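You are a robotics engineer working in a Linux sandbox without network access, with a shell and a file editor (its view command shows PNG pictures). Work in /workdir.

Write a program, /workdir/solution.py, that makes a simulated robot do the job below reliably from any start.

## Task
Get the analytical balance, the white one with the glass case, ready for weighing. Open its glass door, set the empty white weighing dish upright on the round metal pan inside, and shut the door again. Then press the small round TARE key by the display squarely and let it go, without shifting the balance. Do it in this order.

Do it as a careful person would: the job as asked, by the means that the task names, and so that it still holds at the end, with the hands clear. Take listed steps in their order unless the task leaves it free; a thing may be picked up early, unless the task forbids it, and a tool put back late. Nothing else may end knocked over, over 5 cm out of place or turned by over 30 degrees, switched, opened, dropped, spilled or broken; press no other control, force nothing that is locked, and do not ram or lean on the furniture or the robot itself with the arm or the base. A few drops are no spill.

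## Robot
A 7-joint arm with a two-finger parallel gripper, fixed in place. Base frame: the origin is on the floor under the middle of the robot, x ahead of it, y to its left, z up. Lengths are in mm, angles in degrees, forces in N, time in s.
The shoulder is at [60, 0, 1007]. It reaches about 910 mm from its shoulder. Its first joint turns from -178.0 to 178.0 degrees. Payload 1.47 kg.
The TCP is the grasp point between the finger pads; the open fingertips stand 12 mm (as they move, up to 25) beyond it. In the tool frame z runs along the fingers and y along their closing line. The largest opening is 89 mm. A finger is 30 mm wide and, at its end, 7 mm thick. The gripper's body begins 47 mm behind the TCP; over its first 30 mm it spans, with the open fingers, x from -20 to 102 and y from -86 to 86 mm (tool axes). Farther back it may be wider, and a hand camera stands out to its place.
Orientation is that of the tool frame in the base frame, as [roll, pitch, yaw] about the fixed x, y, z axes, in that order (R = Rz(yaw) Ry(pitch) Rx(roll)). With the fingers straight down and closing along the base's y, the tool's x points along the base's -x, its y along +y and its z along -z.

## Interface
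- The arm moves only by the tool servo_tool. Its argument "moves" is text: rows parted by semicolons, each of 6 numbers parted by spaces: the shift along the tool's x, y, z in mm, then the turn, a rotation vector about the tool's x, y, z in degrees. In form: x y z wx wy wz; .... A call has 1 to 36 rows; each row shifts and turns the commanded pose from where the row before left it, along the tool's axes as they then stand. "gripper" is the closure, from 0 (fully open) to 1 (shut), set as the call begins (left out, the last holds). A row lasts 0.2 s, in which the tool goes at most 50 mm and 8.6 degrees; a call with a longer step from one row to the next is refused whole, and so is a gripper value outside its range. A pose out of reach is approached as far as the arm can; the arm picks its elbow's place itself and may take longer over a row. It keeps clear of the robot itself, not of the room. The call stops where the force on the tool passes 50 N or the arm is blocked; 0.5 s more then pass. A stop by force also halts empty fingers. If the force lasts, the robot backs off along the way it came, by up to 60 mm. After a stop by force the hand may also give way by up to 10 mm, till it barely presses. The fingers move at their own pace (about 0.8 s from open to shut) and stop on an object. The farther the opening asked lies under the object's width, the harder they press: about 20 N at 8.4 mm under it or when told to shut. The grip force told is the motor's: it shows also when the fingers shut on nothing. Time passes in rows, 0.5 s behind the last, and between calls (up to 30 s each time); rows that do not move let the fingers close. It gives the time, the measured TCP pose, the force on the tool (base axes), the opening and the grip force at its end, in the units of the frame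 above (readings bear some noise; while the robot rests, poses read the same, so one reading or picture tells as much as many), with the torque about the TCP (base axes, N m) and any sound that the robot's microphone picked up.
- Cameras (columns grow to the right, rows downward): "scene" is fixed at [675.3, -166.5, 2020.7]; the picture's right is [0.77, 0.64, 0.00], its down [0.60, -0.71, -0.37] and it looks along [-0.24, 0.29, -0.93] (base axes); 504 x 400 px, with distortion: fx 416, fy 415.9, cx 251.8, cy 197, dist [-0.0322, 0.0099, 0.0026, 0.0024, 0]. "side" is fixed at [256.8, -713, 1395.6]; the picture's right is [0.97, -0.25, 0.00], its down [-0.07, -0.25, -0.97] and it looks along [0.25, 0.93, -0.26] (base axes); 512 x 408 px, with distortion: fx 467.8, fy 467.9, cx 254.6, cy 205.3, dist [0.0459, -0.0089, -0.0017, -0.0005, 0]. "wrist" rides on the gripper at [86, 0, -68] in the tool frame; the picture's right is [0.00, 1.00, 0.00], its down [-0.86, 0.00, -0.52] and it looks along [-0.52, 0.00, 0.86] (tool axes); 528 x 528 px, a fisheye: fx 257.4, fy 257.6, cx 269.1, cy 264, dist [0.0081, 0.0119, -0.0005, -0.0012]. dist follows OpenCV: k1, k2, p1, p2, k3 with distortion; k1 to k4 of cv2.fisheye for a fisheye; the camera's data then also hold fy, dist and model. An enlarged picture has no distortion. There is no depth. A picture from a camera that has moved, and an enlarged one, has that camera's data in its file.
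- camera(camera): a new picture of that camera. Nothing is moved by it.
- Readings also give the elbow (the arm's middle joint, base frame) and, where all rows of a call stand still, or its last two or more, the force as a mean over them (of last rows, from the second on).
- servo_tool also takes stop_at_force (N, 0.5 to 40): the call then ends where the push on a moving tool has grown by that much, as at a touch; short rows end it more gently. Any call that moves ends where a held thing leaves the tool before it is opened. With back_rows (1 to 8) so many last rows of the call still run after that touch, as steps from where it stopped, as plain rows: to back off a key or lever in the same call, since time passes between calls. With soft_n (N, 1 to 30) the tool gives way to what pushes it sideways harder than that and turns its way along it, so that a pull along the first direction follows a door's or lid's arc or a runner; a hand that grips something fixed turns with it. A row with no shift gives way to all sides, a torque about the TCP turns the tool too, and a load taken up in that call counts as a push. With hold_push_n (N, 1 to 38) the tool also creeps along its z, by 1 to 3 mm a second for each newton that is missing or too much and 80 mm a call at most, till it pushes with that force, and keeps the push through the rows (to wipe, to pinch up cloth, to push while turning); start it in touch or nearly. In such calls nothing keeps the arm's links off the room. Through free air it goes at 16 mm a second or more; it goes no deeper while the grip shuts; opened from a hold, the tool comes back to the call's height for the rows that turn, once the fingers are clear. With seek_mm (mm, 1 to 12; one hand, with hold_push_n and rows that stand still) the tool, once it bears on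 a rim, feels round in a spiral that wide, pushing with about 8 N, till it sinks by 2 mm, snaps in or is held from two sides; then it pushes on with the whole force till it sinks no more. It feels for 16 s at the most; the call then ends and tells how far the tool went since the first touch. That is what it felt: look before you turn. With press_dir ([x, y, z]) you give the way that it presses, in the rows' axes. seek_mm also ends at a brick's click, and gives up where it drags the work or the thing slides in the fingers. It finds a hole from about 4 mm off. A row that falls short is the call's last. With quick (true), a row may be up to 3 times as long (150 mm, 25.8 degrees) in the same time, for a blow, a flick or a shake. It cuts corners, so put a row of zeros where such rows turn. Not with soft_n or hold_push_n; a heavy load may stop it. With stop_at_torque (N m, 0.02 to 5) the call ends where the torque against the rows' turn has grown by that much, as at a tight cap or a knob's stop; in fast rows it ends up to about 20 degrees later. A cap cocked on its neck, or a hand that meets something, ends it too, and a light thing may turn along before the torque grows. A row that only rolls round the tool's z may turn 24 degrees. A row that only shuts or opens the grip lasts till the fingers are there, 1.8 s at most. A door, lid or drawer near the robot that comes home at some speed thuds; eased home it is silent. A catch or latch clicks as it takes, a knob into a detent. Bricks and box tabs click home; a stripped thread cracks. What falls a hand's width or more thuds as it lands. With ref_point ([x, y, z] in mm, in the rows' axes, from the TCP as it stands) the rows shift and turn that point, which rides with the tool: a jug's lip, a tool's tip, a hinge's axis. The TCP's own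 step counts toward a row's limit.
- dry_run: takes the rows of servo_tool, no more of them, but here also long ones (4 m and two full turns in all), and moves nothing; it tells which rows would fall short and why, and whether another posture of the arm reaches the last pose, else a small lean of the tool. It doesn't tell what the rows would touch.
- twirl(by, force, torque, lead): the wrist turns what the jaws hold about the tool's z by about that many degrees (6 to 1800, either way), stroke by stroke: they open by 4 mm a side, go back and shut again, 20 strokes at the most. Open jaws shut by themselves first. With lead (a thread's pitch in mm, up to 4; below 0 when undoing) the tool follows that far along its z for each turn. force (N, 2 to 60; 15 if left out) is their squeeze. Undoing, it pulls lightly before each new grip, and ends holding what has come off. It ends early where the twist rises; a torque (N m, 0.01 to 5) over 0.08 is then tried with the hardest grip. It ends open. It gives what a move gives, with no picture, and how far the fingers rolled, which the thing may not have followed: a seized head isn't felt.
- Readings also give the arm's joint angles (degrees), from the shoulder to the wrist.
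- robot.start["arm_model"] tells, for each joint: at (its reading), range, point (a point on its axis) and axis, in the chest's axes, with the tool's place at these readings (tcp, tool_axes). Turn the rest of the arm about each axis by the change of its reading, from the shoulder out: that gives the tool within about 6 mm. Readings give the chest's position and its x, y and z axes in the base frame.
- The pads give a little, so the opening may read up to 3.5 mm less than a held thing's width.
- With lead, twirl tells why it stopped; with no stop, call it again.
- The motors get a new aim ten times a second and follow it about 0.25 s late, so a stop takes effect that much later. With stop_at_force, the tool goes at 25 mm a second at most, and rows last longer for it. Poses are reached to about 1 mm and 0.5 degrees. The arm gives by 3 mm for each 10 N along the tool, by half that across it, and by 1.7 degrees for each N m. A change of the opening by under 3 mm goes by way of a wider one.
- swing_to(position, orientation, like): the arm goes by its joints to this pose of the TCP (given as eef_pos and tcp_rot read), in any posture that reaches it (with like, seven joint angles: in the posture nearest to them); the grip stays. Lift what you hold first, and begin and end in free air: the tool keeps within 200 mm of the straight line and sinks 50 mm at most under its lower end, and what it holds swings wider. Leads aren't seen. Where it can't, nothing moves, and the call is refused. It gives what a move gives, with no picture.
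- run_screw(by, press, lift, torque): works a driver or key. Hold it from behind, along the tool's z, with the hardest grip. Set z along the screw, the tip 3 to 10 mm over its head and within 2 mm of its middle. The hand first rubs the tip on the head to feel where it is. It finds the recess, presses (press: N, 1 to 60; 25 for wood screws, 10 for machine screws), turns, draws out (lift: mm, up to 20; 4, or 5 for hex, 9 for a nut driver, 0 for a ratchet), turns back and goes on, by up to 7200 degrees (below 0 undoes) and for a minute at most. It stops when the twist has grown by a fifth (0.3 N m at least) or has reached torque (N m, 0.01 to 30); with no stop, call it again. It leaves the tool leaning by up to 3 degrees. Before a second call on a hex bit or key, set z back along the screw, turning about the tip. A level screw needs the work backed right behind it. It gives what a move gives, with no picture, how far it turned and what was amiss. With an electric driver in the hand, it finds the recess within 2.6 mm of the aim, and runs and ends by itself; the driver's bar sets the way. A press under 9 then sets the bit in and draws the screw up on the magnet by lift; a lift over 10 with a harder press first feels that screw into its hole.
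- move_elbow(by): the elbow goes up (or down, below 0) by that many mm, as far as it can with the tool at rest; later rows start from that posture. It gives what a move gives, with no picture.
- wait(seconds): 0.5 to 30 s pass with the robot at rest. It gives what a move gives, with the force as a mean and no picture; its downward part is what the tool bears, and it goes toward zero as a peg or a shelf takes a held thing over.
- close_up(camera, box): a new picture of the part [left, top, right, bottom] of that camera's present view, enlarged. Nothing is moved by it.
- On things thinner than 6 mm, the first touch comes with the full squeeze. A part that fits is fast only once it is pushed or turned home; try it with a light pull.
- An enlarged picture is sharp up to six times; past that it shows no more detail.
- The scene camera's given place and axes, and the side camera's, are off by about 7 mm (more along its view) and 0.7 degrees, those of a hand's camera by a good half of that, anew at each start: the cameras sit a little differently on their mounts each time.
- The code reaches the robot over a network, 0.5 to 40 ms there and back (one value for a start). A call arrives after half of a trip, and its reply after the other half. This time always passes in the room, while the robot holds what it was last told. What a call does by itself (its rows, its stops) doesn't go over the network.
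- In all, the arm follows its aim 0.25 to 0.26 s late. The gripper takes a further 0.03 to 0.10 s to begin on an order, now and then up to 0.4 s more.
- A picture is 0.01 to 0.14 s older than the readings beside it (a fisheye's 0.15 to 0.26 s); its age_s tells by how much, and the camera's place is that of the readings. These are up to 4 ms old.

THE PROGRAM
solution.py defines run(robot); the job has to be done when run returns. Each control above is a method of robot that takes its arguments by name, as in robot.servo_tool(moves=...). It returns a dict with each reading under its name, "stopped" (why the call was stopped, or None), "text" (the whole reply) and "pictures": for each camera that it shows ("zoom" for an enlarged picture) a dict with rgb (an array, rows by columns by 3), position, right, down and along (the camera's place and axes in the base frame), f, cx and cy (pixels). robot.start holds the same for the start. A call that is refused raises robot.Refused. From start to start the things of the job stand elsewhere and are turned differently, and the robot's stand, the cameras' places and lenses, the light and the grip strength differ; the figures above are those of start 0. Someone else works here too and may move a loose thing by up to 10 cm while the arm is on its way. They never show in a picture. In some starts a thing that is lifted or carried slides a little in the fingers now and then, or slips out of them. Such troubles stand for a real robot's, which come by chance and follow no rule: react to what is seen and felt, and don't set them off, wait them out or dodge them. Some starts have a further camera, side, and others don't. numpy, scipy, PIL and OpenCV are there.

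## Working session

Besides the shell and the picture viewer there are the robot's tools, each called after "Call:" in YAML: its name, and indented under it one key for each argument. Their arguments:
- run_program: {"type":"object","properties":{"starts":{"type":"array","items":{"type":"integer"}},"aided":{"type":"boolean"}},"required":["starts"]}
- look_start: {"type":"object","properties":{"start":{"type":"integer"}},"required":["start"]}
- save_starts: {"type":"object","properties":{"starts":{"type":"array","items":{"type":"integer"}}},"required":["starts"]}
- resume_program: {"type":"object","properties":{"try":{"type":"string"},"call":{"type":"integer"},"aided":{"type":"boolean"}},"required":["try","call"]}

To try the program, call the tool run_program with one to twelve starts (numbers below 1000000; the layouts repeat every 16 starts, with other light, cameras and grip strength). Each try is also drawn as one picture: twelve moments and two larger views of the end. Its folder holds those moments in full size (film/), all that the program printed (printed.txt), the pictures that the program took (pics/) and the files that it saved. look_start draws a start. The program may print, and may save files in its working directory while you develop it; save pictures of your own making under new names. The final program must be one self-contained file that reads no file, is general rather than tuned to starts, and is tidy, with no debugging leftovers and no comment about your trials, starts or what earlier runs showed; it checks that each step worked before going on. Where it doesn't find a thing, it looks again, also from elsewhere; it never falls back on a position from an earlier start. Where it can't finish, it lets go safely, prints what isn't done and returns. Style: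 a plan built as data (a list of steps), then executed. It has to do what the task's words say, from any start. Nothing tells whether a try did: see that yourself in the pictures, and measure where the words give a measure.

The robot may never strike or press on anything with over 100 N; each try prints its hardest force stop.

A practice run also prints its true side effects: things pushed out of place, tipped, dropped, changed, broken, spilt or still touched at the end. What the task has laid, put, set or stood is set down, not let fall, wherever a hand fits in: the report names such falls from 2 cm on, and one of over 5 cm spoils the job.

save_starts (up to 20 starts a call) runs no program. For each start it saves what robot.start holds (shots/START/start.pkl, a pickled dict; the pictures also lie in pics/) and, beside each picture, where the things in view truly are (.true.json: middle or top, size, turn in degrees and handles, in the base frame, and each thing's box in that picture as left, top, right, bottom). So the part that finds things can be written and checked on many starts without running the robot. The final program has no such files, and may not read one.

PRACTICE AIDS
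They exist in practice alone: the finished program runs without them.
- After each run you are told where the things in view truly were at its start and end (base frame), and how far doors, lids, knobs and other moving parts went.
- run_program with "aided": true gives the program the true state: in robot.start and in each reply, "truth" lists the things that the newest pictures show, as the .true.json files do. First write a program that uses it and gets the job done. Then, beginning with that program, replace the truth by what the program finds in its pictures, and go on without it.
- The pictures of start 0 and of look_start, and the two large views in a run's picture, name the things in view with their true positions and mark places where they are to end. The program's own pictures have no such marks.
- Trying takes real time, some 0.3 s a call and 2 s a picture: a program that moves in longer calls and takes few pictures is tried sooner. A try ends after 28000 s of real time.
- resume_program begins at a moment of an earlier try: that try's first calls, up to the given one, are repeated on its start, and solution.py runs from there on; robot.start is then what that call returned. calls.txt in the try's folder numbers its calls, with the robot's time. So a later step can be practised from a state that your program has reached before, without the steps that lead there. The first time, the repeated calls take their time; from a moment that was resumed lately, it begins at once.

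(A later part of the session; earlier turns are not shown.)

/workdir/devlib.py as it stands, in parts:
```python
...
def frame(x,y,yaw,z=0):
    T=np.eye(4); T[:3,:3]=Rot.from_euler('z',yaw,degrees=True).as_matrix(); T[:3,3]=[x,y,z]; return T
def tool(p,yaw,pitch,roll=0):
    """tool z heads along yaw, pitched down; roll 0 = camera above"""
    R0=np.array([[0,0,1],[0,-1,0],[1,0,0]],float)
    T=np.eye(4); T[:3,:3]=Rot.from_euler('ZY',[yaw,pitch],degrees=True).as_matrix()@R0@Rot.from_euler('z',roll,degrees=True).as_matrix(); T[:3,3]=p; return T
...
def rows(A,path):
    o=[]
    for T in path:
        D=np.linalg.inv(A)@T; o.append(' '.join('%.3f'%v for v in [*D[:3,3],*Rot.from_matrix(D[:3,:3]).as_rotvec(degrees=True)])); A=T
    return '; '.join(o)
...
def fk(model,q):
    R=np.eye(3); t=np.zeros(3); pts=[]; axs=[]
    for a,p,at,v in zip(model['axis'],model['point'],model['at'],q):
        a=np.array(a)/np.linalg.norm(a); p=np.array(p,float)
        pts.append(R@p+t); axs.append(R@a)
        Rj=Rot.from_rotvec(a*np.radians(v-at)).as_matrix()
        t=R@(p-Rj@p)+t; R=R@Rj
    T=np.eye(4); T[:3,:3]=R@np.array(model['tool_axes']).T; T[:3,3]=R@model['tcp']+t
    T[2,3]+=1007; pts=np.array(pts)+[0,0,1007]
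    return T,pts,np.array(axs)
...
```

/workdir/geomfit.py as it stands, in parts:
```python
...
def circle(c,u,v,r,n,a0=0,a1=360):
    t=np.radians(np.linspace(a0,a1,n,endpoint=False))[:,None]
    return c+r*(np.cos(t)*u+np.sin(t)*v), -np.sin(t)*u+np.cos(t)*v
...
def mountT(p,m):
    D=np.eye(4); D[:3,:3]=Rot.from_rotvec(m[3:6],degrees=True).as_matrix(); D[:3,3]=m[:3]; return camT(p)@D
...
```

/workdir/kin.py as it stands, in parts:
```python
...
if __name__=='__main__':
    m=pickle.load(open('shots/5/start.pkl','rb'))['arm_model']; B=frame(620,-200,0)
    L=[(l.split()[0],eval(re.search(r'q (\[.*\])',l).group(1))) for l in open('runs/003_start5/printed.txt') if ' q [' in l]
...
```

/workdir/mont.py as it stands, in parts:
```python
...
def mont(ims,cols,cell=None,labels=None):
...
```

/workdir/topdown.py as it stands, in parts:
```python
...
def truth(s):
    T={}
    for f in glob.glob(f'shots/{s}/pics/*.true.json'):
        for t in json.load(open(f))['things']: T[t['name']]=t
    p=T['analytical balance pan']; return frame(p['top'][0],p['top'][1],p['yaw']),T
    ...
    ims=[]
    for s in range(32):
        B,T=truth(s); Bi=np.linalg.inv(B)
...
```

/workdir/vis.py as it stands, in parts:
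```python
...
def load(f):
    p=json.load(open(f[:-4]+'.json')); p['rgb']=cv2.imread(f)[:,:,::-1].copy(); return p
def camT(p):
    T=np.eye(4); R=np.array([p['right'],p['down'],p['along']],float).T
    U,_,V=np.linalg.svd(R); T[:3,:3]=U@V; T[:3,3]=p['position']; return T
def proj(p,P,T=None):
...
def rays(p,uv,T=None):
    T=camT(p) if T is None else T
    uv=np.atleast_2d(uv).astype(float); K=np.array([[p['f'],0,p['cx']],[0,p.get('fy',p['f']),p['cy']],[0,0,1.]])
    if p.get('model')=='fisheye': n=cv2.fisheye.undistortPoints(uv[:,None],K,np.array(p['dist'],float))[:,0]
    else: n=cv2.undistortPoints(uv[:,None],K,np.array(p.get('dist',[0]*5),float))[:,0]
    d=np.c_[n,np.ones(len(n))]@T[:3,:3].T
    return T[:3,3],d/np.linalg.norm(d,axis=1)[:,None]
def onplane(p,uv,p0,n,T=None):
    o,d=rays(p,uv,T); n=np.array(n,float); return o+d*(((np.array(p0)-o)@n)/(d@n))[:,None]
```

View /workdir/my/m.png

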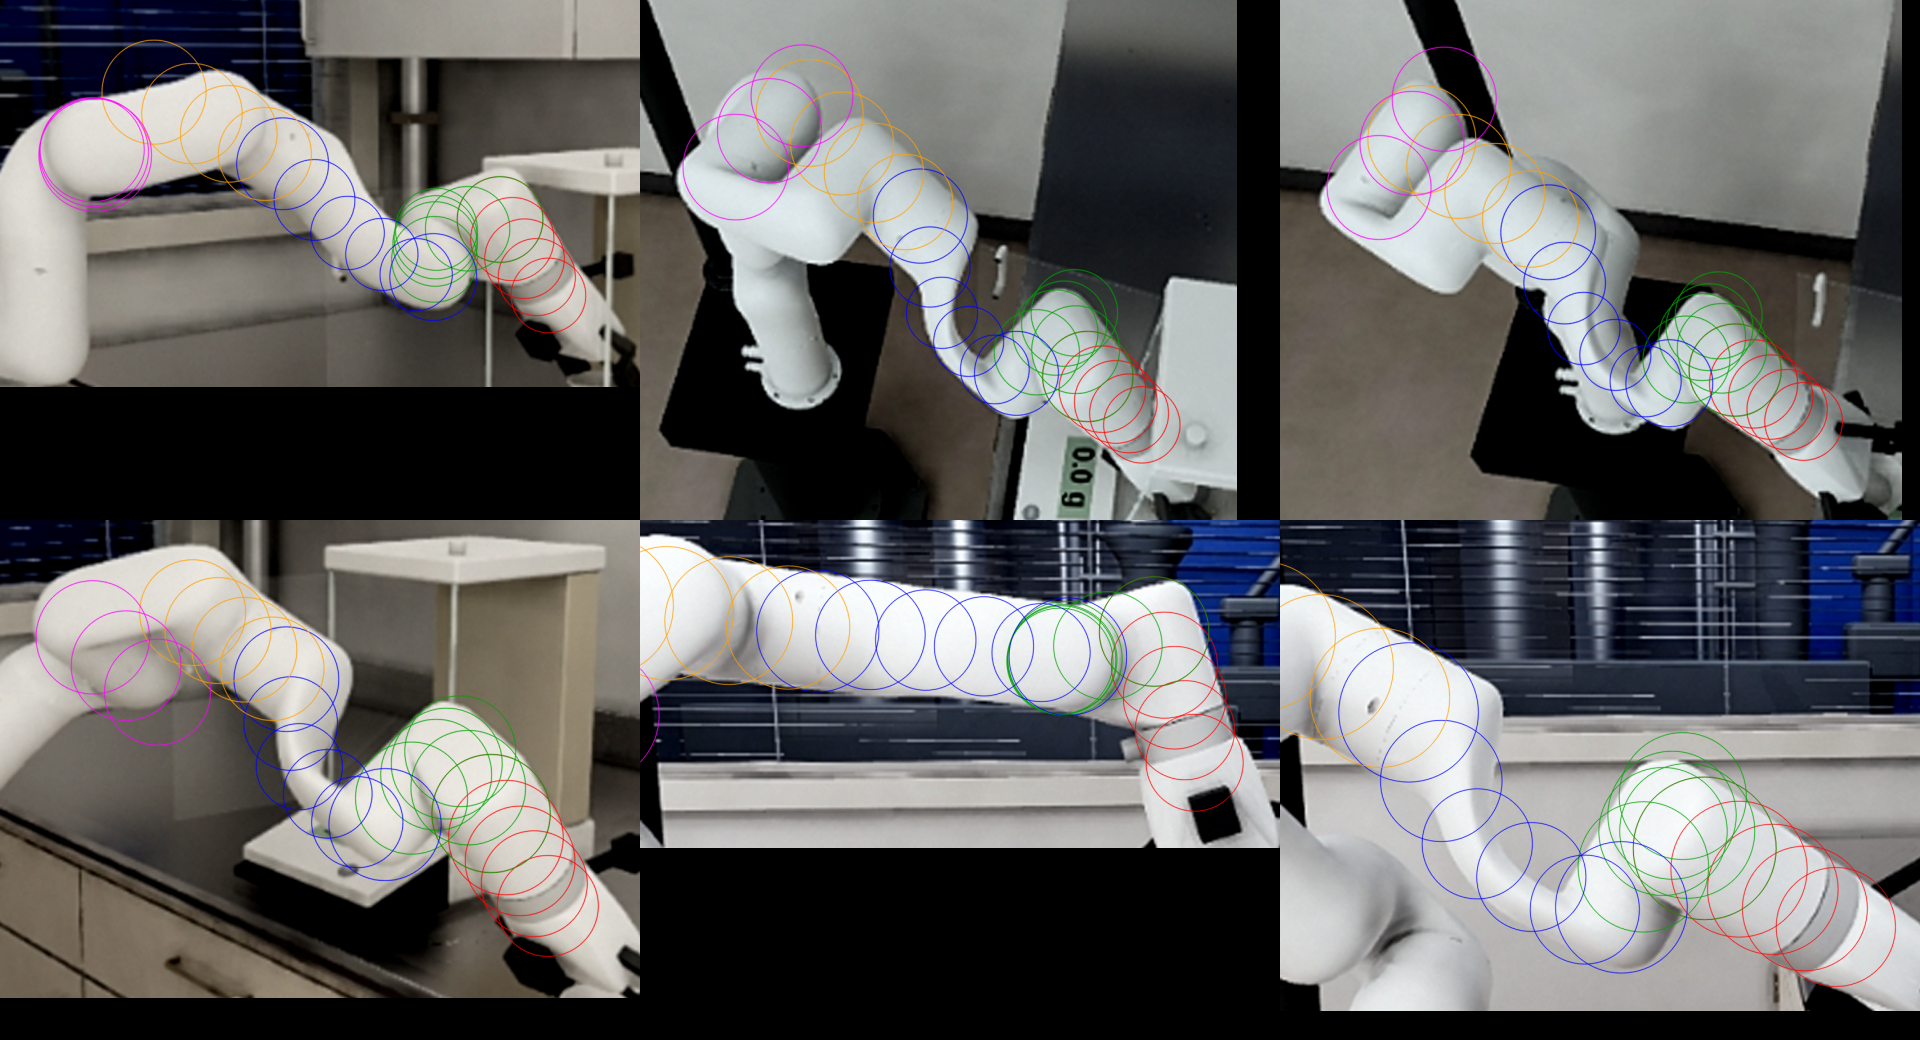

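```bash
cd /workdir; sed -i "s#glob.glob(f'shots/{s}/pics#glob.glob(f'shots/{s%16}/pics#; s/range(32)/range(16)/" topdown.py; python3 topdown.py >/dev/null; python3 - <<'E'
import pickle
for s in range(16,32):
    st=pickle.load(open(f'/workdir/shots/{s}/start.pkl','rb')); print(s,st['eef_pos'],st['joint angles'],[(c,p['position'].round().tolist()) for c,p in st['pictures'].items() if c!='wrist'],st['pictures']['wrist']['f'])
E
```

```text
16 [230.5, 222.9, 1323.6] [47.2, -14.8, 3.5, 68.1, 1.1, 126.7, -128.7] [('scene', [568.0, -140.0, 2047.0]), ('side', [-199.0, 714.0, 1337.0])] 257.4
17 [314.7, 60.2, 1323.8] [80.1, -26.1, -32.9, 69.6, -18.6, 131.2, -142.6] [('scene', [213.0, 282.0, 1993.0]), ('side', [342.0, -714.0, 1363.0])] 257.4
18 [192.7, 340.8, 1323.2] [65.9, 3.4, 3.2, 48.1, -0.2, 128.5, -111.1] [('scene', [172.0, 446.0, 2032.0]), ('side', [962.0, -948.0, 1452.0])] 257.4
19 [225.7, 227.1, 1323.2] [51.9, -14.8, 1.3, 68.2, 0.5, 126.5, -126.6] [('scene', [321.0, -55.0, 1997.0]), ('side', [-350.0, -833.0, 1355.0])] 257.4
20 [293.6, -128.1, 1323.7] [-37.8, -17.3, 5.5, 70.2, 2.0, 127.0, 148.7] [('scene', [371.0, -83.0, 2014.0]), ('side', [-1014.0, -1617.0, 1744.0])] 257.4
21 [183.8, -262.3, 1323.7] [-63.0, -13.0, -1.2, 66.5, -0.4, 126.5, 115.6] [('scene', [450.0, -419.0, 2067.0]), ('side', [-394.0, -663.0, 1350.0])] 257.4
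22 [203.9, 247.2, 1323.6] [56.9, -13.9, 1.9, 67.3, 0.6, 126.5, -120.9] [('scene', [519.0, 0.0, 2008.0]), ('side', [324.0, -665.0, 1514.0])] 257.4
23 [304.5, -99.4, 1323.8] [-40.7, -18.1, 11.1, 70.4, 4.3, 127.3, 152.4] [('scene', [307.0, 172.0, 2034.0]), ('side', [38.0, -991.0, 1397.0])] 257.4
24 [306.2, -94.7, 1323.7] [-41.4, -18.3, 12.0, 70.6, 4.8, 127.3, 152.9] [('scene', [517.0, -140.0, 1999.0]), ('side', [-467.0, -798.0, 1441.0])] 257.4
25 [229.0, 223.7, 1323.5] [51.5, -14.8, 0.9, 68.2, 0.3, 126.6, -127.4] [('scene', [154.0, 417.0, 2297.0]), ('side', [-111.0, -927.0, 1393.0])] 257.4
26 [202.9, 247.9, 1323.3] [59.1, -13.8, 0.6, 67.2, 0.2, 126.6, -120.1] [('scene', [602.0, 41.0, 2018.0]), ('side', [66.0, -603.0, 1414.0])] 257.4
27 [192.8, 340.8, 1323.5] [72.3, 3.4, -4.0, 48.2, 0.3, 128.4, -111.6] [('scene', [187.0, 531.0, 2019.0]), ('side', [1700.0, 245.0, 1708.0])] 257.4
28 [325.8, 24.0, 1229.5] [63.4, -39.5, -27.8, 99.2, -19.2, 115.5, -147.3] [('scene', [284.0, 26.0, 1958.0]), ('side', [1016.0, -506.0, 1461.0])] 257.4
29 [293.0, 129.0, 1323.6] [69.2, -19.9, -23.1, 69.9, -9.8, 128.1, -138.7] [('scene', [9.0, 464.0, 1989.0]), ('side', [532.0, -388.0, 1369.0])] 257.4
30 [178.6, 348.4, 1323.4] [71.7, 4.1, -0.6, 47.2, 0.0, 128.7, -108.8] [('scene', [478.0, 125.0, 2024.0]), ('side', [998.0, -409.0, 1375.0])] 257.4
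31 [240.2, 212.2, 1323.4] [40.9, -15.2, 5.7, 68.4, 1.8, 126.7, -132.5] [('scene', [575.0, -102.0, 1966.0]), ('side', [520.0, -1378.0, 1518.0])] 257.4
```

View /workdir/my/m.png

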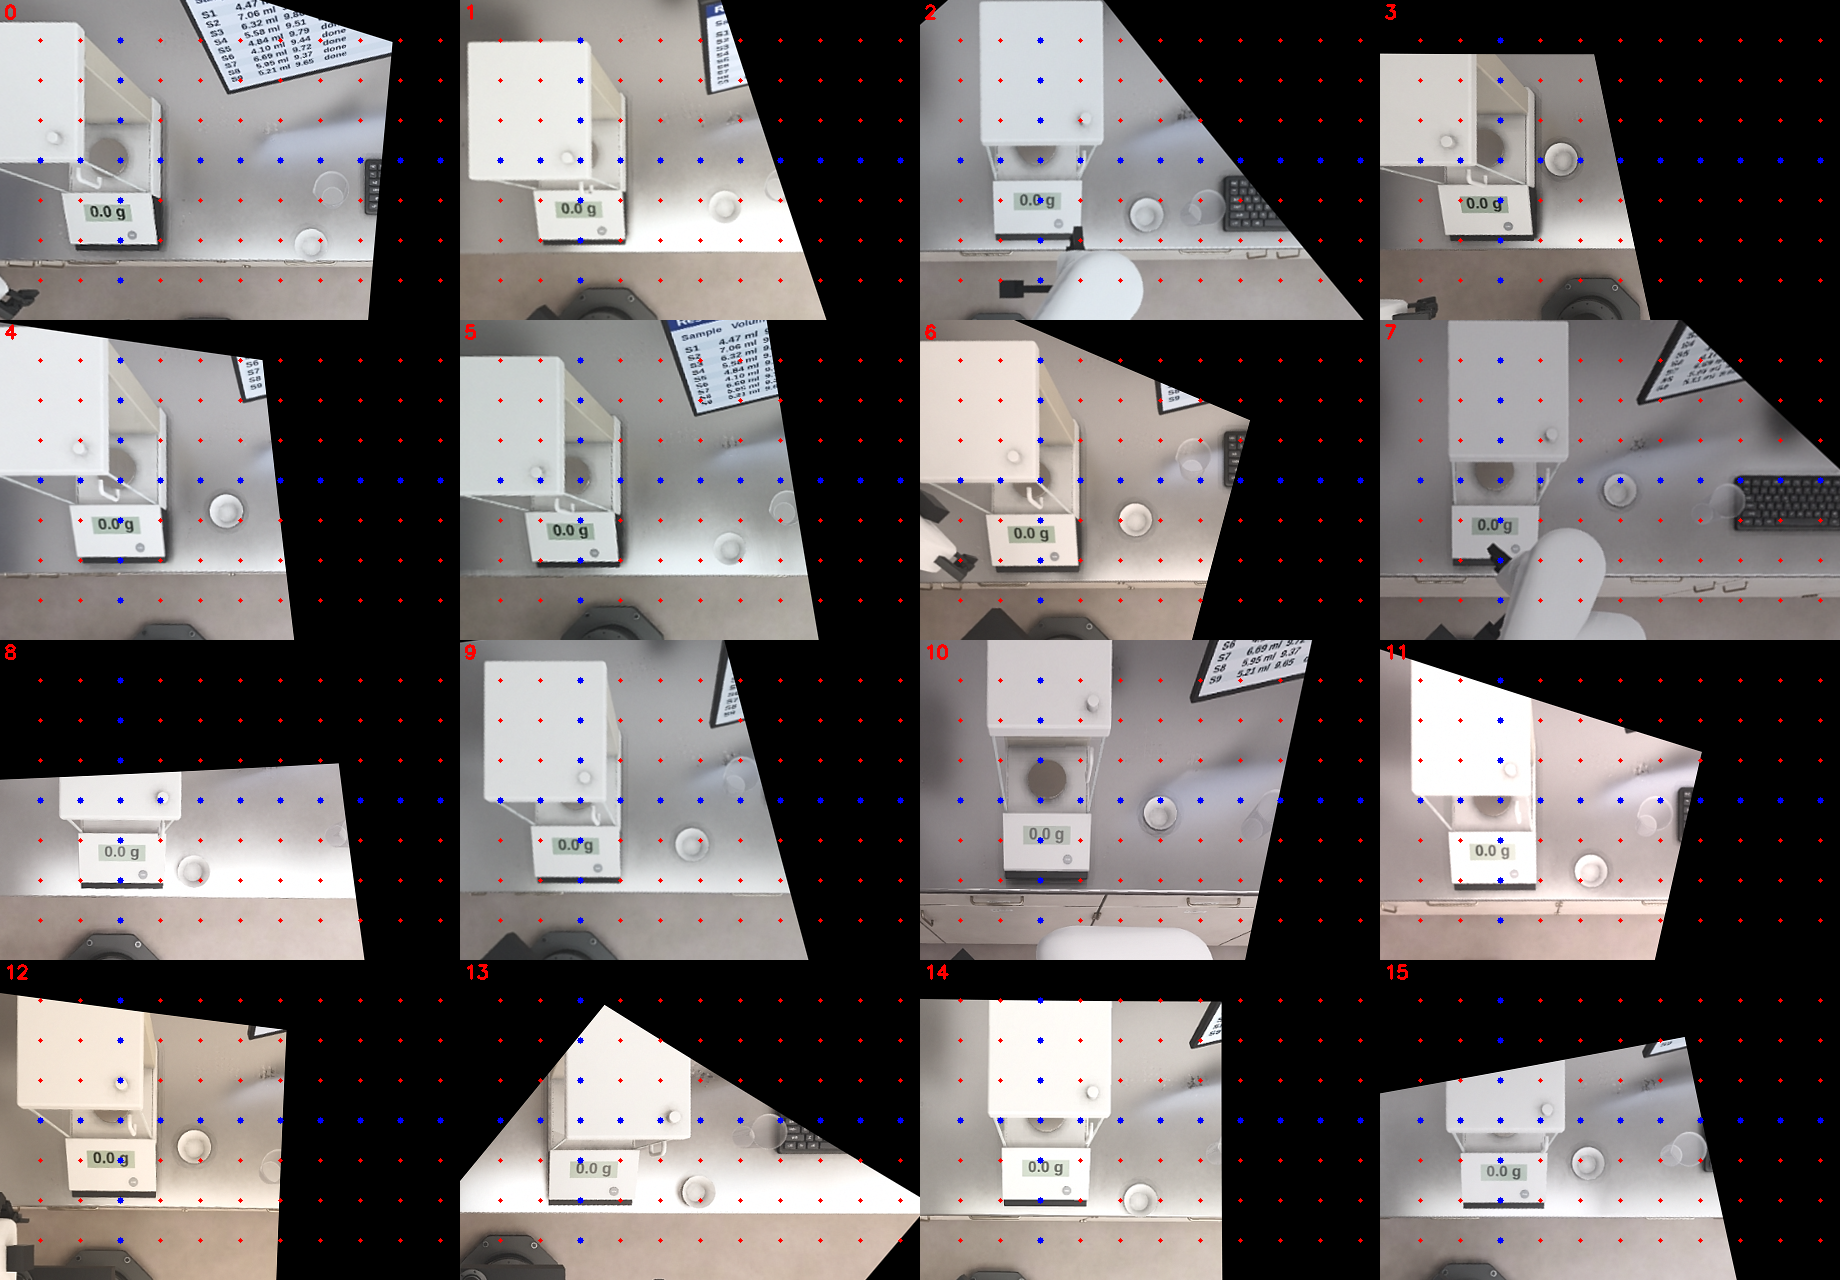

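```bash
cd /workdir; cat > ov.py <<'E'
from vis import *; from devlib import *; from mont import mont; from topdown import truth; from geomfit import mountT
import itertools
BOX={'base':([-83,-102,905],[150,102,958]),'lid':([-87,-102,1247],[150,102,1270]),'col':([85,-96,958],[150,96,1247]),'pl':([-84,93,958],[85,97,1247]),'pr':([-84,-97,958],[85,-93,1247]),'door':([-90,-100,990],[-86,96,1245])}
def drawbox(im,p,T,lo,hi,k,col):
    C=np.array(list(itertools.product(*zip(lo,hi))),float)
    for i,j in itertools.combinations(range(8),2):
        if (C[i]!=C[j]).sum()==1:
            P=C[i]+(C[j]-C[i])*np.linspace(0,1,30)[:,None]; uv=(proj(p,P,T)+.5)*k
            for q in uv:
                if abs(q).max()<3000: cv2.circle(im,tuple(int(v) for v in q),2,col,-1)
P='runs/003_start5/pics/'; ims=[]
m=np.array([-.345,3.04,-5.67,-.176,-.26,-.143]); Bi=np.linalg.inv(frame(620,-200,0))
for f in ('004','008','011','018','051','015'):
    p=load(P+f+'_wrist.png'); T=Bi@mountT(p,m); k=2
    im=cv2.resize(p['rgb'][:,:,::-1],None,fx=k,fy=k,interpolation=cv2.INTER_CUBIC)
    for (n,(lo,hi)),col in zip(BOX.items(),[(0,0,255),(0,160,0),(255,0,0),(0,160,255),(255,0,255)]): drawbox(im,p,T,lo,hi,k,col)
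    ims.append(im[:700,150:950])
cv2.imwrite('my/m.png',mont(ims,3,(640,560)))
# mast
np.set_printoptions(precision=0,suppress=True)
p=load('shots/0/pics/000_scene.png'); print(onplane(p,np.array([[158,152],[153,218]])*504/554,[0,0,740],[0,0,1]))
p=load('shots/13/pics/000_scene.png'); print(onplane(p,np.array([[1524-1120,772-440],[1533-1120,667-440]])*504/554,[0,0,740],[0,0,1]))
def tri(obs):
    A=np.zeros((3,3)); b=np.zeros(3)
    for s,uv in obs:
        B,_=truth(s); p=load(f'shots/{s}/pics/000_side.png'); o,d=rays(p,np.array([uv])*512/459); d=d[0]; M=np.eye(3)-np.outer(d,d); A+=M; b+=M@o
    return np.linalg.solve(A,b)
print('head',tri([(6,(1012-920,438-366)),(8,(85,790-732)),(10,(1062-920,767-732)),(11,(1581-1380,765-732)),(15,(1460-1380,1205-1098))]))
def triB(obs):
    A=np.zeros((3,3)); b=np.zeros(3)
    for s,uv in obs:
        B,_=truth(s); Bi=np.linalg.inv(B); p=load(f'shots/{s}/pics/000_side.png'); o,d=rays(p,np.array([uv])*512/459,Bi@camT(p)); d=d[0]; M=np.eye(3)-np.outer(d,d); A+=M; b+=M@o
    return np.linalg.solve(A,b)
print('cab',triB([(9,(757-460,818-732)),(12,(333,1199-1098)),(14,(1178-920,1186-1098)),(13,(739-460,1173-1098))]))
E
python3 ov.py; grep -h beaker -o runs/002_start3/printed.txt | head -1; python3 - <<'E'
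import pickle
for n,r in pickle.load(open('/workdir/runs/002_start3/log.pkl','rb')):
    for t in r.get('truth',[]):
        if 'beaker' in t['name']: print(n,t); break
E
```

```text
[[-93. 152. 740.]
 [ 60. -18. 740.]]
[[-76. 177. 740.]
 [ 82.  -1. 740.]]
head [ -68.  188. 1544.]
cab [ -29.  -13. 1380.]
v2 {'name': 'plastic beaker', 'centre': [598.0, -280.0, 956.0], 'size': [79.0, 79.0, 111.0], 'yaw': 100.0, 'tilt': 0, 'foot_top_z': [900.0, 1011.0]}
v2s {'name': 'plastic beaker', 'centre': [598.0, -280.0, 956.0], 'size': [79.0, 79.0, 111.0], 'yaw': 100.0, 'tilt': 0, 'foot_top_z': [900.0, 1011.0]}
v2z {'name': 'plastic beaker', 'centre': [598.0, -280.0, 956.0], 'size': [79.0, 79.0, 111.0], 'yaw': 100.0, 'tilt': 0, 'foot_top_z': [900.0, 1011.0]}
v3 {'name': 'plastic beaker', 'centre': [598.0, -280.0, 956.0], 'size': [79.0, 79.0, 111.0], 'yaw': 100.0, 'tilt': 0, 'foot_top_z': [900.0, 1011.0]}
v3s {'name': 'plastic beaker', 'centre': [598.0, -280.0, 956.0], 'size': [79.0, 79.0, 111.0], 'yaw': 100.0, 'tilt': 0, 'foot_top_z': [900.0, 1011.0]}
v3z {'name': 'plastic beaker', 'centre': [598.0, -280.0, 956.0], 'size': [79.0, 79.0, 111.0], 'yaw': 100.0, 'tilt': 0, 'foot_top_z': [900.0, 1011.0]}
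v4 {'name': 'plastic beaker', 'centre': [598.0, -280.0, 956.0], 'size': [79.0, 79.0, 111.0], 'yaw': 100.0, 'tilt': 0, 'foot_top_z': [900.0, 1011.0]}
v4s {'name': 'plastic beaker', 'centre': [598.0, -280.0, 956.0], 'size': [79.0, 79.0, 111.0], 'yaw': 100.0, 'tilt': 0, 'foot_top_z': [900.0, 1011.0]}
v4z {'name': 'plastic beaker', 'centre': [598.0, -280.0, 956.0], 'size': [79.0, 79.0, 111.0], 'yaw': 100.0, 'tilt': 0, 'foot_top_z': [900.0, 1011.0]}
v5 {'name': 'plastic beaker', 'centre': [598.0, -280.0, 956.0], 'size': [79.0, 79.0, 111.0], 'yaw': 100.0, 'tilt': 0, 'foot_top_z': [900.0, 1011.0]}
v5s {'name': 'plastic beaker', 'centre': [598.0, -280.0, 956.0], 'size': [79.0, 79.0, 111.0], 'yaw': 100.0, 'tilt': 0, 'foot_top_z': [900.0, 1011.0]}
v5z {'name': 'plastic beaker', 'centre': [598.0, -280.0, 956.0], 'size': [79.0, 79.0, 111.0], 'yaw': 100.0, 'tilt': 0, 'foot_top_z': [900.0, 1011.0]}
shut {'name': 'plastic beaker', 'centre': [598.0, -280.0, 956.0], 'size': [79.0, 79.0, 111.0], 'yaw': 100.0, 'tilt': 0, 'foot_top_z': [900.0, 1011.0]}
```

View /workdir/my/m.png

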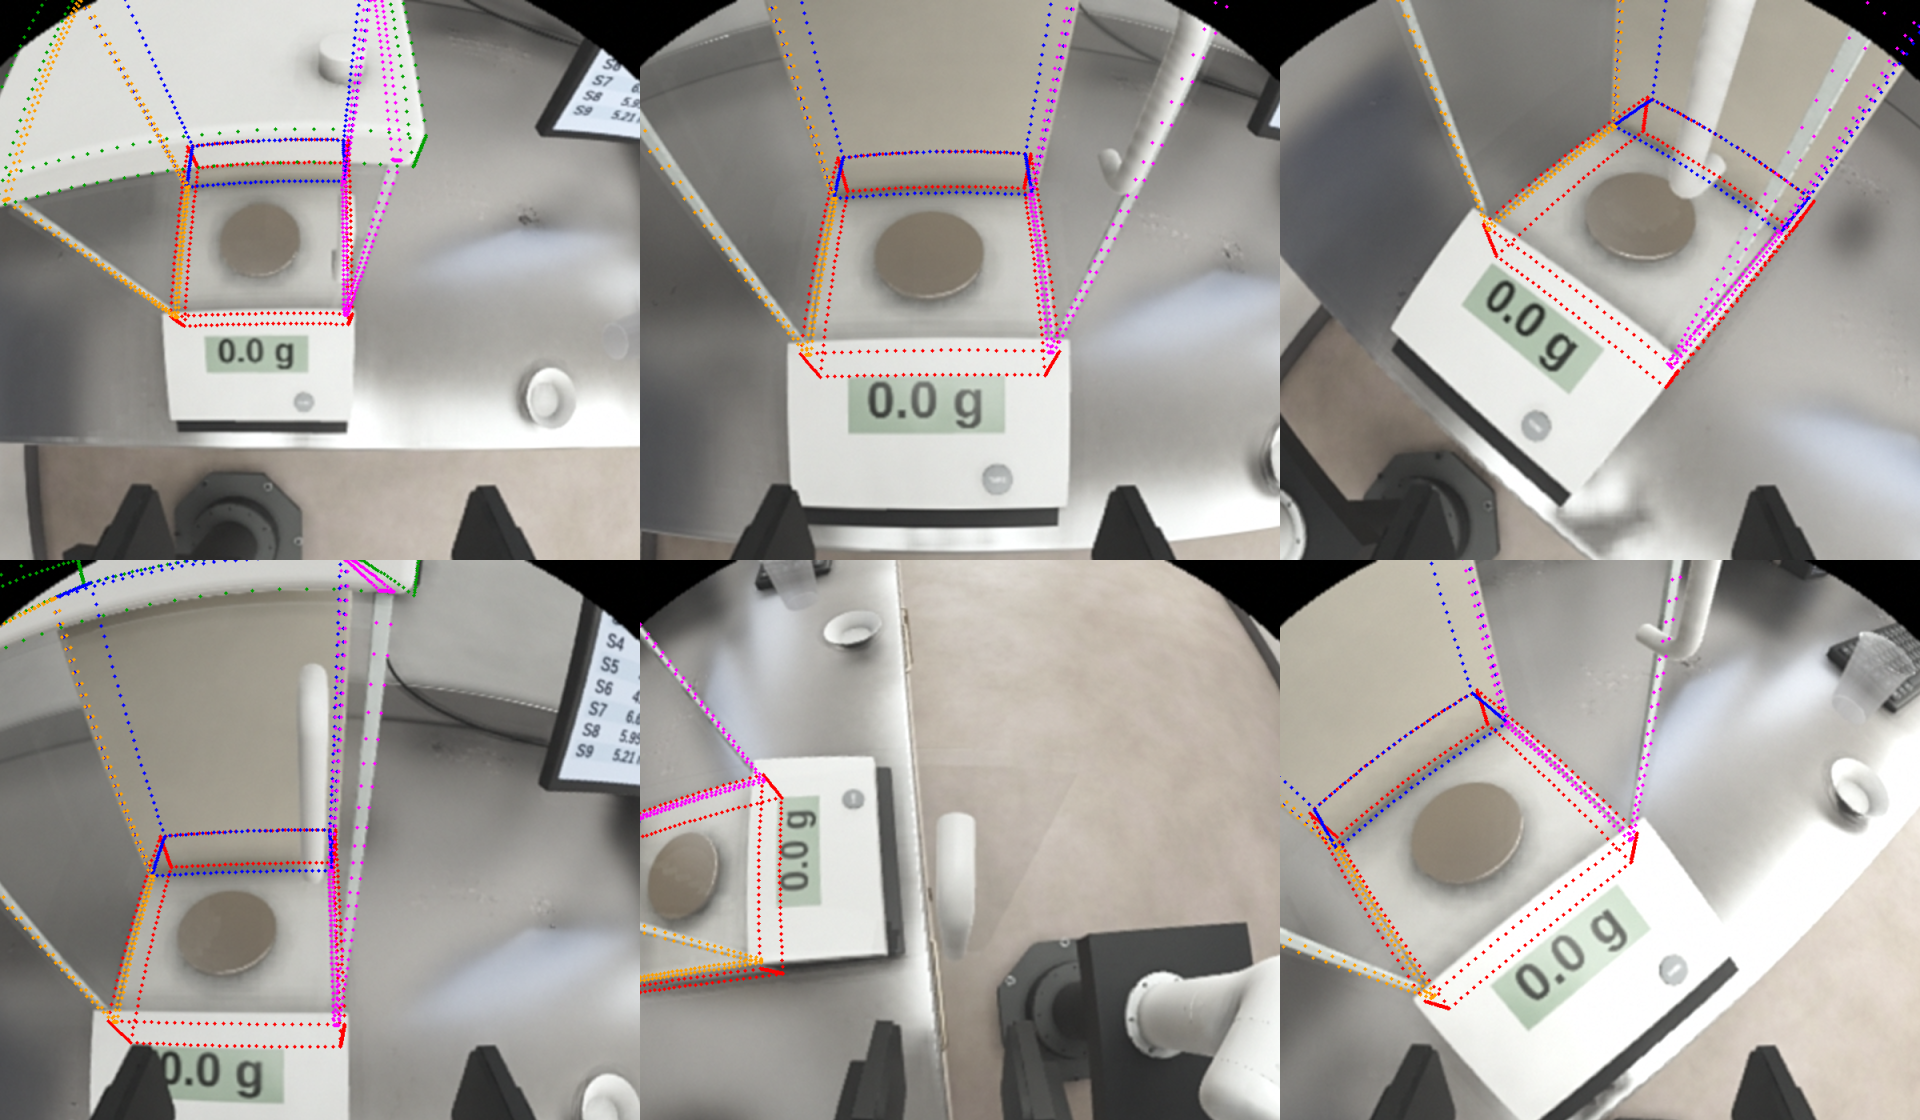

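```bash
cd /workdir; mkdir -p src; cat > src/a_head.py <<'E'
"""Get the analytical balance ready: open it, put the dish on the pan, shut it, press TARE.

Poses are 4x4 matrices, in mm and degrees. Work is laid out in the balance's frame: its origin
is on the bench under the middle of the pan, x points from the door into the case, z up.
"""
from collections import namedtuple

import cv2
import numpy as np
from scipy.ndimage import gaussian_filter1d, map_coordinates
from scipy.optimize import least_squares
from scipy.spatial.transform import Rotation

X, Y, Z = np.eye(3)


class Trouble(Exception):
    """A step did not work out; the text says what was seen or felt."""


# ---------------------------------------------------------------- poses

def pose(position=(0, 0, 0), turn=(0, 0, 0)):
    """A pose from a position and a rotation vector."""
    T = np.eye(4)
    T[:3, :3] = Rotation.from_rotvec(turn, degrees=True).as_matrix()
    T[:3, 3] = position
    return T


def inverse(T):
    return np.linalg.inv(T)


def apply(T, points):
    return np.asarray(points, float) @ T[:3, :3].T + T[:3, 3]


def turn_of(T):
    return Rotation.from_matrix(T[:3, :3]).as_rotvec(degrees=True)


def hand(position, yaw, pitch):
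    """Tool pose: fingers heading along yaw, dipped by pitch, closing level, camera on top."""
    level = np.eye(4)
    level[:3, :3] = np.c_[Z, -Y, X]
    return pose(position, yaw * Z) @ pose(turn=pitch * Y) @ level


def raised(T, height):
    return pose(height * Z) @ T


def densify(poses, mm, degrees):
    """Straight moves from the first pose through the others, cut into small steps."""
    steps = []
    for A, B in zip(poses, poses[1:]):
        D = inverse(A) @ B
        shift, turn = D[:3, 3], turn_of(D)
        n = int(np.ceil(max(np.linalg.norm(shift) / mm, np.linalg.norm(turn) / degrees, 1)))
        steps += [A @ pose(shift * k / n, turn * k / n) for k in range(1, n + 1)]
    return steps


# ---------------------------------------------------------------- shapes of the things

BENCH_GUESS = 900.0                          # usual bench height; the survey measures it
PAN_TOP, PAN_RADIUS = 74.0, 45.0
PANEL = pose((-180, 0, 55.9), -18 * Y)       # x up the sloping panel, z out of it
PANEL_SPAN = (-22.1, 98.9, 102.0)            # lower edge, upper edge, half width
DISPLAY_SPAN = (32.2, 72.2, 55.0)
KEY, KEY_RADIUS = np.array([0, -50, 2.0]), 11.0
HINGE = np.array([-89.0, 96.0, 0.0])
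HANDLE, HANDLE_RADIUS = np.array([-109.0, -75.0, 285.0]), 4.0
DISH_RADIUS, DISH_FOOT, DISH_HEIGHT = 39.7, 23.0, 24.0
BEAKER_RADIUS, BEAKER_FOOT, BEAKER_HEIGHT = 39.5, 27.0, 111.0

BENCH_BOX = ((-265, -3000, -900), (600, 3000, 0))
BALANCE_BOXES = (
    ((-215, -102, 0), (-160, 102, 63)), ((-160, -102, 0), (-120, 102, 76)),
    ((-120, -102, 0), (-84, 102, 87)),                                        # panel
    ((-84, -102, 0), (150, 102, 59)), ((85, -102, 0), (150, 102, 370)),       # floor, back
    ((-85, 93, 0), (85, 98, 350)), ((-85, -98, 0), (85, -93, 350)),           # side panes
    ((-88, -102, 346), (150, 102, 371)), ((-70, -80, 346), (-35, -45, 386)))  # roof, knob
DOOR_BOXES = (((-91, -100, 88), (-86, 97, 346)), ((-114, -80, 245), (-90, -70, 326)))
ROBOT_BOXES = (((5, -55, 700), (115, 55, 1010)),                              # base frame
               ((-110, 145, 700), (-50, 205, 1500)), ((-150, 100, 1490), (10, 270, 1600)))


def door_turn(angle):
    """Carries what is fixed to the shut door to where it is at this opening angle."""
    return pose(HINGE, -angle * Z) @ pose(-HINGE)


E
cat > src/b_arm.py <<'E'
# ---------------------------------------------------------------- the arm's model

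Obstacle = namedtuple("Obstacle", "frame low high")


def gaps(centres, radii, obstacles):
    """The least distance from each set of spheres to any of the boxes."""
    least = np.full(centres.shape[:-2], np.inf)
    for frame, low, high in obstacles:
        local = (centres - frame[:3, 3]) @ frame[:3, :3]
        out = np.maximum(np.subtract(low, local), local - np.array(high))
        distance = np.linalg.norm(np.maximum(out, 0), axis=-1) + np.minimum(out.max(-1), 0)
        least = np.minimum(least, (distance - radii).min(-1))
    return least


def hand_spheres(opening):
    """Spheres (x, y, z, radius in the tool frame) that cover the gripper and its camera."""
    half = opening / 2
    spheres = [(92, 0, -80, 22), (58, 0, -108, 14), (0, 0, -145, 44)]
    for s in (-1, 1):
        spheres += [(x, s * (half + 4), 10, 5) for x in (-11, 11)]
        spheres += [(0, s * (half + 4), -12, 14), (0, s * (half + 14), -35, 15),
                    (0, s * max(half + 30, 45), -55, 12), (0, s * max(half + 15, 45), -80, 12),
                    (0, s * 25, -72, 28), (0, s * 18, -110, 36),
                    (-42, s * 8, -88, 18), (-42, s * 8, -107, 18)]
    return np.array(spheres, float)


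def hand_gap(poses, opening, obstacles):
    spheres = hand_spheres(opening)
    centres = np.array([apply(T, spheres[:, :3]) for T in poses])
    return gaps(centres, spheres[:, 3], obstacles).min()


class Chain:
    """Kinematics of the arm, for many postures (rows of joint angles) at once."""

    # Spheres about the wrist: along the forearm, along the wrist's axis, radius.
    FOREARM = np.array([(0, 20, 46), (0, -20, 45), (0, -52, 45), (-55, -50, 44), (-105, -35, 46),
                        (-165, 0, 50), (-215, 0, 48), (-270, -10, 54)], float)

    def __init__(self, start):
        model = start["arm_model"]
        chest = np.array(start["chest position"], float)
        self.zero = np.array(model["at"], float)
        self.limits = np.array(model["range"], float)
        self.points = np.array(model["point"]) + chest
        self.axes = np.array(model["axis"]) / np.linalg.norm(model["axis"], axis=1)[:, None]
        self.tool = pose(np.array(model["tcp"]) + chest)
        self.tool[:3, :3] = Rotation.from_matrix(np.array(model["tool_axes"]).T).as_matrix()

    def forward(self, Q):
        """Tool poses, and a point and the axis of each joint."""
        T = np.tile(np.eye(4), (len(Q), 1, 1))
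        points, axes = [], []
        for point, axis, angle in zip(self.points, self.axes, np.radians(Q - self.zero).T):
            points.append(T[:, :3, :3] @ point + T[:, :3, 3])
            axes.append(T[:, :3, :3] @ axis)
            joint = np.tile(np.eye(4), (len(Q), 1, 1))
            joint[:, :3, :3] = Rotation.from_rotvec(angle[:, None] * axis).as_matrix()
            joint[:, :3, 3] = point - joint[:, :3, :3] @ point
            T = T @ joint
        return T @ self.tool, np.stack(points, 1), np.stack(axes, 1)

    def jacobian(self, Q):
        """Tool poses and Jacobians, with lengths in units of 300 mm."""
        T, points, axes = self.forward(Q)
        linear = np.cross(axes, T[:, None, :3, 3] - points) / 300
        return T, np.concatenate([linear, axes], 2).transpose(0, 2, 1)

    def reach(self, Q, goal, rounds=2):
        """The least joint motion toward the goal, which is how the arm follows rows."""
        for _ in range(rounds):
            T, J = self.jacobian(Q)
            turn = Rotation.from_matrix(goal[:3, :3] @ T[:, :3, :3].transpose(0, 2, 1))
            error = np.c_[(goal[:3, 3] - T[:, :3, 3]) / 300, turn.as_rotvec()]
            Jt = J.transpose(0, 2, 1)
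            step = (Jt @ np.linalg.solve(J @ Jt + 1e-4 * np.eye(6), error[..., None]))[..., 0]
            Q = Q + np.degrees(step * np.minimum(1, 0.4 / (abs(step).max(1)[:, None] + 1e-9)))
        return Q

    def swivel(self, q, sense, count, step=8.0):
        """Postures that leave the tool where it is, as the elbow swings one way from q."""
        goal = self.forward(q[None])[0][0]
        postures, heading = [], None
        for _ in range(count):
            free = np.linalg.svd(self.jacobian(q[None])[1][0])[2][-1]
            heading = free * (sense * np.sign(free[2]) if heading is None else np.sign(free @ heading))
            q = self.reach((q + step * heading)[None], goal)[0]
            postures.append(q)
        return np.array(postures)

    def ease(self, Q, obstacles):
        """Room to spare, in mm: from the obstacles, the robot itself, joint limits, full stretch."""
        T, points, axes = self.forward(Q)
        elbow, wrist, flange = points[:, 3], points[:, 5], points[:, 6]
        along, across, ahead = axes[:, 4], axes[:, 5], T[:, :3, 2]
        links = [(wrist + a * along + b * across, r) for a, b, r in self.FOREARM]
        links += [(flange - back * ahead, 44) for back in (0, 50, 97)]
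        links += [((wrist + flange - 97 * ahead) / 2, 45)]
        outer = len(links)
        links += [(elbow + side * axes[:, 3], 55) for side in (-55, 0, 35)]
        links += [(elbow - 60 * axes[:, 3] + 80 * along, 50), ((points[:, 1] + elbow) / 2, 70)]
        centres, radii = np.stack([c for c, _ in links], 1), np.array([r for _, r in links])
        own = [Obstacle(np.eye(4), *box) for box in ROBOT_BOXES]
        limit = np.minimum(Q - self.limits[:, 0], self.limits[:, 1] - Q).min(1)
        agility = np.linalg.svd(self.jacobian(Q)[1], compute_uv=False)[:, -1]
        return np.min([gaps(centres, radii, obstacles), gaps(centres, radii, own[1:]),
                       gaps(centres[:, :outer], radii[:outer], own[:1]),
                       3 * limit - 10, 3 * (166 - Q[:, 3]), 500 * agility - 20], 0)

    def ease_along(self, Q, poses, obstacles_at):
        """The least ease on the way through the poses, and the postures at the end."""
        least = np.full(len(Q), np.inf)
        for T in densify(poses, 20, 6):
            Q = self.reach(Q, T)
            least = np.minimum(least, self.ease(Q, obstacles_at(T)))
        return least, Q


E
cat src/a_head.py src/b_arm.py > core.py; cat > study.py <<'E'
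from core import *; import pickle,time
from topdown import truth
np.set_printoptions(precision=0,suppress=True,linewidth=220)
def obst(B,phi):
    return [Obstacle(B,*b) for b in BALANCE_BOXES+(BENCH_BOX,)]+[Obstacle(B@door_turn(phi),*b) for b in DOOR_BOXES]
for s in (5,9,6,4,3,2,0):
    st=pickle.load(open(f'shots/{s}/start.pkl','rb')); ch=Chain(st); B,T=truth(s); B=raised(B,900)
    for yaw,pitch in ((0,52),(0,56),(0,46),(6,52)):
        G=B@hand((0,0,100),yaw,pitch); az=np.degrees(np.arctan2(G[1,3],G[0,3]-60))
        q=ch.reach(np.array([[az,0,0,110,0,40,0.]]),G,30)[0]
        Q=np.r_[ch.swivel(q,-1,25)[::-1],[q],ch.swivel(q,1,25)]
        O=obst(B,98)
        e0=ch.ease(Q,O)
        e,Q1=ch.ease_along(Q,[G,raised(G,25),B@hand((-170,0,125),yaw,pitch)],lambda T:O)
        print(s,yaw,pitch,e[::2],'best',Q[e.argmax()],e.max().round(),Q1[e.argmax()])
E
time python3 study.py
```

```text
5 0 52 [-40. -38. -42. -48. -46. -35. -18. -15. -13. -12. -12. -11. -10. -10.  -9.  -9.  -9. -10. -12. -15.   4.  16.  25.  25.  25.  25.] best [-101.   22.   82.  123.  -17.   19.  -12.] 25.0 [-159.   45.  128.  147.  -29.   31.  -11.]
5 0 56 [-38. -35. -43. -48. -48. -34. -18. -16. -13. -11.  -9.  -7.  -7.  -6.  -5.  -4.  -6.  -7. -10. -13.   9.   9.   9.   9.   9.   9.] best [-97.  18.  78. 120. -11.  25. -16.] 9.0 [-160.   41.  131.  144.  -24.   35.  -13.]
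5 0 46 [-44. -44. -41. -40. -37. -45. -26. -18. -17. -17. -17. -17. -16. -16. -16. -16. -15. -15. -15. -16. -10.  -2.   7.  18.  29.  41.] best [-105.   28.   84.  126.  -31.   12.   -3.] 41.0 [-156.   51.  123.  150.  -40.   26.   -6.]
5 6 52 [-41. -44. -45. -50. -46. -31. -20. -15. -12.  -9.  -7.  -5.  -3.  -2.  -0.   1.   4.   4.   3.  -6.  13.  24.  24.  24.  24.  24.] best [-100.   20.   80.  122.   -1.   21.  -31.] 24.0 [-162.   41.  131.  146.  -15.   32.  -28.]
9 0 52 [-42. -63. -58. -63. -65. -53. -39. -10.  -8.  -6.  -5.  -4.  -3.  -2.  -2.  -2.  -3.  -5. -28. -45.  17.  25.  25.  25.  25.  25.] best [-48.  18.  79. 123. -15.  18.  -8.] 25.0 [-112.   42.  133.  149.  -30.   29.   -3.]
9 0 56 [-42. -55. -58. -56. -58. -54. -33.  -8.  -5.  -3.  -1.  -0.   1.   2.   3.   2.   0.  -6. -31. -44.   9.   9.   9.   9.   9.   9.] best [-44.  17.  75. 119. -13.  24.  -9.] 9.0 [-112.   40.  134.  146.  -28.   34.   -4.]
9 0 46 [-40. -71. -66. -69. -72. -54. -54. -15. -14. -13. -13. -12. -12. -11. -11. -10. -10. -11. -26. -46.   2.  13.  25.  37.  42.  45.] best [-53.  28.  82. 125. -44.  12.  12.] 45.0 [-105.   52.  124.  151.  -50.   27.    9.]
9 6 52 [-48. -46. -53. -49. -51. -53. -45.  -5.   1.   5.   6.   7.   7.   8.   9.  10.  10. -10. -35. -54.  24.  24.  24.  24.  24.  24.] best [-49.  20.  79. 122.  -8.  19. -20.] 24.0 [-112.   42.  132.  148.  -22.   30.  -16.]
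6 0 52 [ 25.  25.  25.  25.  25.  24.  22.  20.  19.  17.  15.  11.   7.   4.   1.  -1.  -4.  -7. -10. -19. -39. -60. -81. -82. -77. -61.] best [105. -24. -73. 134. -37.  19.  12.] 25.0 [ 69. -61. -43. 158. -46.  41.  13.]
6 0 56 [  9.   9.   9.   9.   9.   9.   9.   9.   9.   9.   9.   9.   9.   8.   6.   3.   0.  -3.  -6. -22. -41. -62. -81. -79. -80. -62.] best [ 92. -13. -59. 133.  -9.  21.  -7.] 9.0 [ 61. -53. -35. 156. -31.  40.   3.]
6 0 46 [ 19.  18.  16.  14.  12.  10.   7.   5.   3.   2.   2.   2.  -1.  -4.  -7.  -9. -11. -13. -15. -16. -25. -46. -69. -77. -74. -73.] best [116. -51. -78. 133. -82.  33.  40.] 19.0 [ 79. -77. -52. 160. -67.  49.  25.]
6 6 52 [ 24.  24.  24.  24.  24.  24.  24.  22.  21.  20.  20.  17.  15.  12.  10.   9.   7.   5.  -2. -24. -43. -63. -81. -83. -79. -62.] best [102. -20. -70. 135. -15.  17. -11.] 24.0 [ 63. -57. -40. 158. -31.  37.  -4.]
4 0 52 [-47. -48. -43. -42. -43. -28. -16. -12.  -9.  -6.  -4.  -2.   0.   3.   5.   3.   1.  -2.  -6.  25.  25.  25.  25.  25.  25.  25.] best [-76.  19.  64. 116. -17.  19.  -5.] 25.0 [-155.   34.  133.  145.  -23.   25.   -6.]
4 0 56 [-49. -45. -51. -46. -42. -27. -21. -16.  -9.  -3.  -1.   2.   4.   7.   9.   8.   5.   2.  -2.   9.   9.   9.   9.   9.   9.   9.] best [-73.  19.  61. 113. -16.  25.  -5.] 9.0 [-153.   33.  134.  142.  -22.   30.   -5.]
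4 0 46 [-42. -38. -33. -37. -43. -32. -18. -16. -14. -13. -11. -10.  -8.  -7.  -4.  -4.  -5.  -7.  -8.  19.  35.  47.  48.  48.  48.  48.] best [-84.  25.  70. 120. -35.  11.   7.] 48.0 [-148.   41.  124.  148.  -42.   20.    6.]
4 6 52 [-45. -48. -48. -48. -36. -22. -20. -13.  -4.   3.   7.   9.  10.  12.  14.  15.  14.  12.   8.  24.  24.  24.  24.  24.  24.  24.] best [-74.  18.  62. 116.  -3.  20. -23.] 24.0 [-157.   32.  136.  145.   -9.   25.  -23.]
3 0 52 [ 13.  15.  19.  24.  25.  25.  25.  25.  25.  25.  25.  25.  25.  25.  25.  21.   5. -11. -23. -32. -41. -55. -71. -77. -79. -67.] best [ 89.  -8. -78. 128. -40.  20.  42.] 25.0 [ 59. -48. -35. 152. -61.  48.  61.]
3 0 56 [  4.   8.   9.   9.   9.   9.   9.   9.   9.   9.   9.   9.   9.   9.   9.   9.   0. -18. -33. -43. -48. -58. -73. -79. -81. -66.] best [ 92.  -6. -81. 126. -29.  24.  33.] 9.0 [ 60. -46. -35. 149. -55.  50.  57.]
3 0 46 [ 26.  26.  28.  31.  32.  32.  31.  30.  28.  25.  23.  20.  17.  15.  13.  13.  13.   5.  -1.  -9. -20. -34. -50. -68. -84. -78.] best [ 94. -16. -83. 128. -69.  20.  65.] 33.0 [ 62. -52. -37. 155. -73.  48.  69.]
3 6 52 [ 13.  16.  21.  25.  25.  25.  25.  25.  25.  25.  25.  25.  25.  25.  25.  23.   4. -14. -30. -42. -53. -67. -80. -72. -78. -77.] best [ 85.  -7. -75. 129. -29.  16.  27.] 25.0 [ 54. -47. -34. 153. -56.  41.  50.]
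2 0 52 [-59. -74. -73. -73. -80. -82. -86. -40. -21.  -5.   8.  12.  17.  23.  25.  24.  20.   4.  25.  25.  25.  25.  25.  25.  25.  25.] best [ 34.  27.  52. 104. -33.  23.  13.] 25.0 [-50.  24. 129. 139. -27.  21.   8.]
2 0 56 [-54. -70. -73. -75. -79. -79. -71. -44. -25.  -8.   8.   9.   9.   9.   9.   9.   9.   9.   9.   9.   9.   9.   9.   9.   9.   9.] best [ 41.  25.  45. 101. -24.  28.   6.] 9.0 [ 25. -23.  50. 133.  46.  35. -44.]
2 0 46 [-63. -74. -73. -72. -71. -82. -91. -33. -16.  -3.   1.   6.  11.  17.  16.  14.  10.  17.  47.  49.  49.  49.  49.  49.  49.  49.] best [ 34.  25.  50. 109. -38.  13.  17.] 49.0 [-51.  25. 127. 143. -35.  12.  13.]
2 6 52 [-59. -75. -75. -72. -78. -80. -76. -38. -19.  -2.  13.  20.  24.  25.  25.  25.  25.   2.  25.  25.  25.  25.  25.  25.  25.  25.] best [ 33.  27.  53. 104. -25.  23.  -0.] 25.0 [-49.  25. 128. 139. -18.  21.  -6.]
0 0 52 [-68. -74. -75. -70. -42. -14. -24.  12.  21.  25.  25.  25.  25.  25.  25.  25.  25.  25.   9.  25.  25.  25.  25.  25.  25.  25.] best [ -2.  12.  47. 118. -22.  17.  15.] 25.0 [  7. -32.  37. 147.  44.  27. -33.]
0 0 56 [-60. -85. -82. -78. -54. -22. -12.   9.   9.   9.   9.   9.   9.   9.   9.   9.   9.   9.   4.   9.   9.   9.   9.   9.   9.   9.] best [ -2.  13.  48. 114. -21.  24.  14.] 9.0 [  4. -32.  38. 144.  39.  32. -29.]
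0 0 46 [-79. -82. -79. -54. -27. -19. -37.   9.  16.  22.  28.  34.  35.  36.  37.  34.  26.  18.   5.  32.  48.  48.  48.  46.  45.  45.] best [-21.  20.  65. 118. -56.  14.  41.] 48.0 [-91.  38. 133. 149. -63.  24.  45.]
0 6 52 [-60. -83. -83. -76. -52. -20. -13.  18.  24.  24.  24.  24.  24.  24.  24.  24.  24.  23.  -2.  24.  24.  24.  24.  24.  24.  24.] best [  2.  11.  43. 118.  -7.  16.  -4.] 24.0 [  7. -32.  35. 146.  48.  30. -44.]
real	0m13.167s
user	0m12.037s
sys	0m0.371s
```

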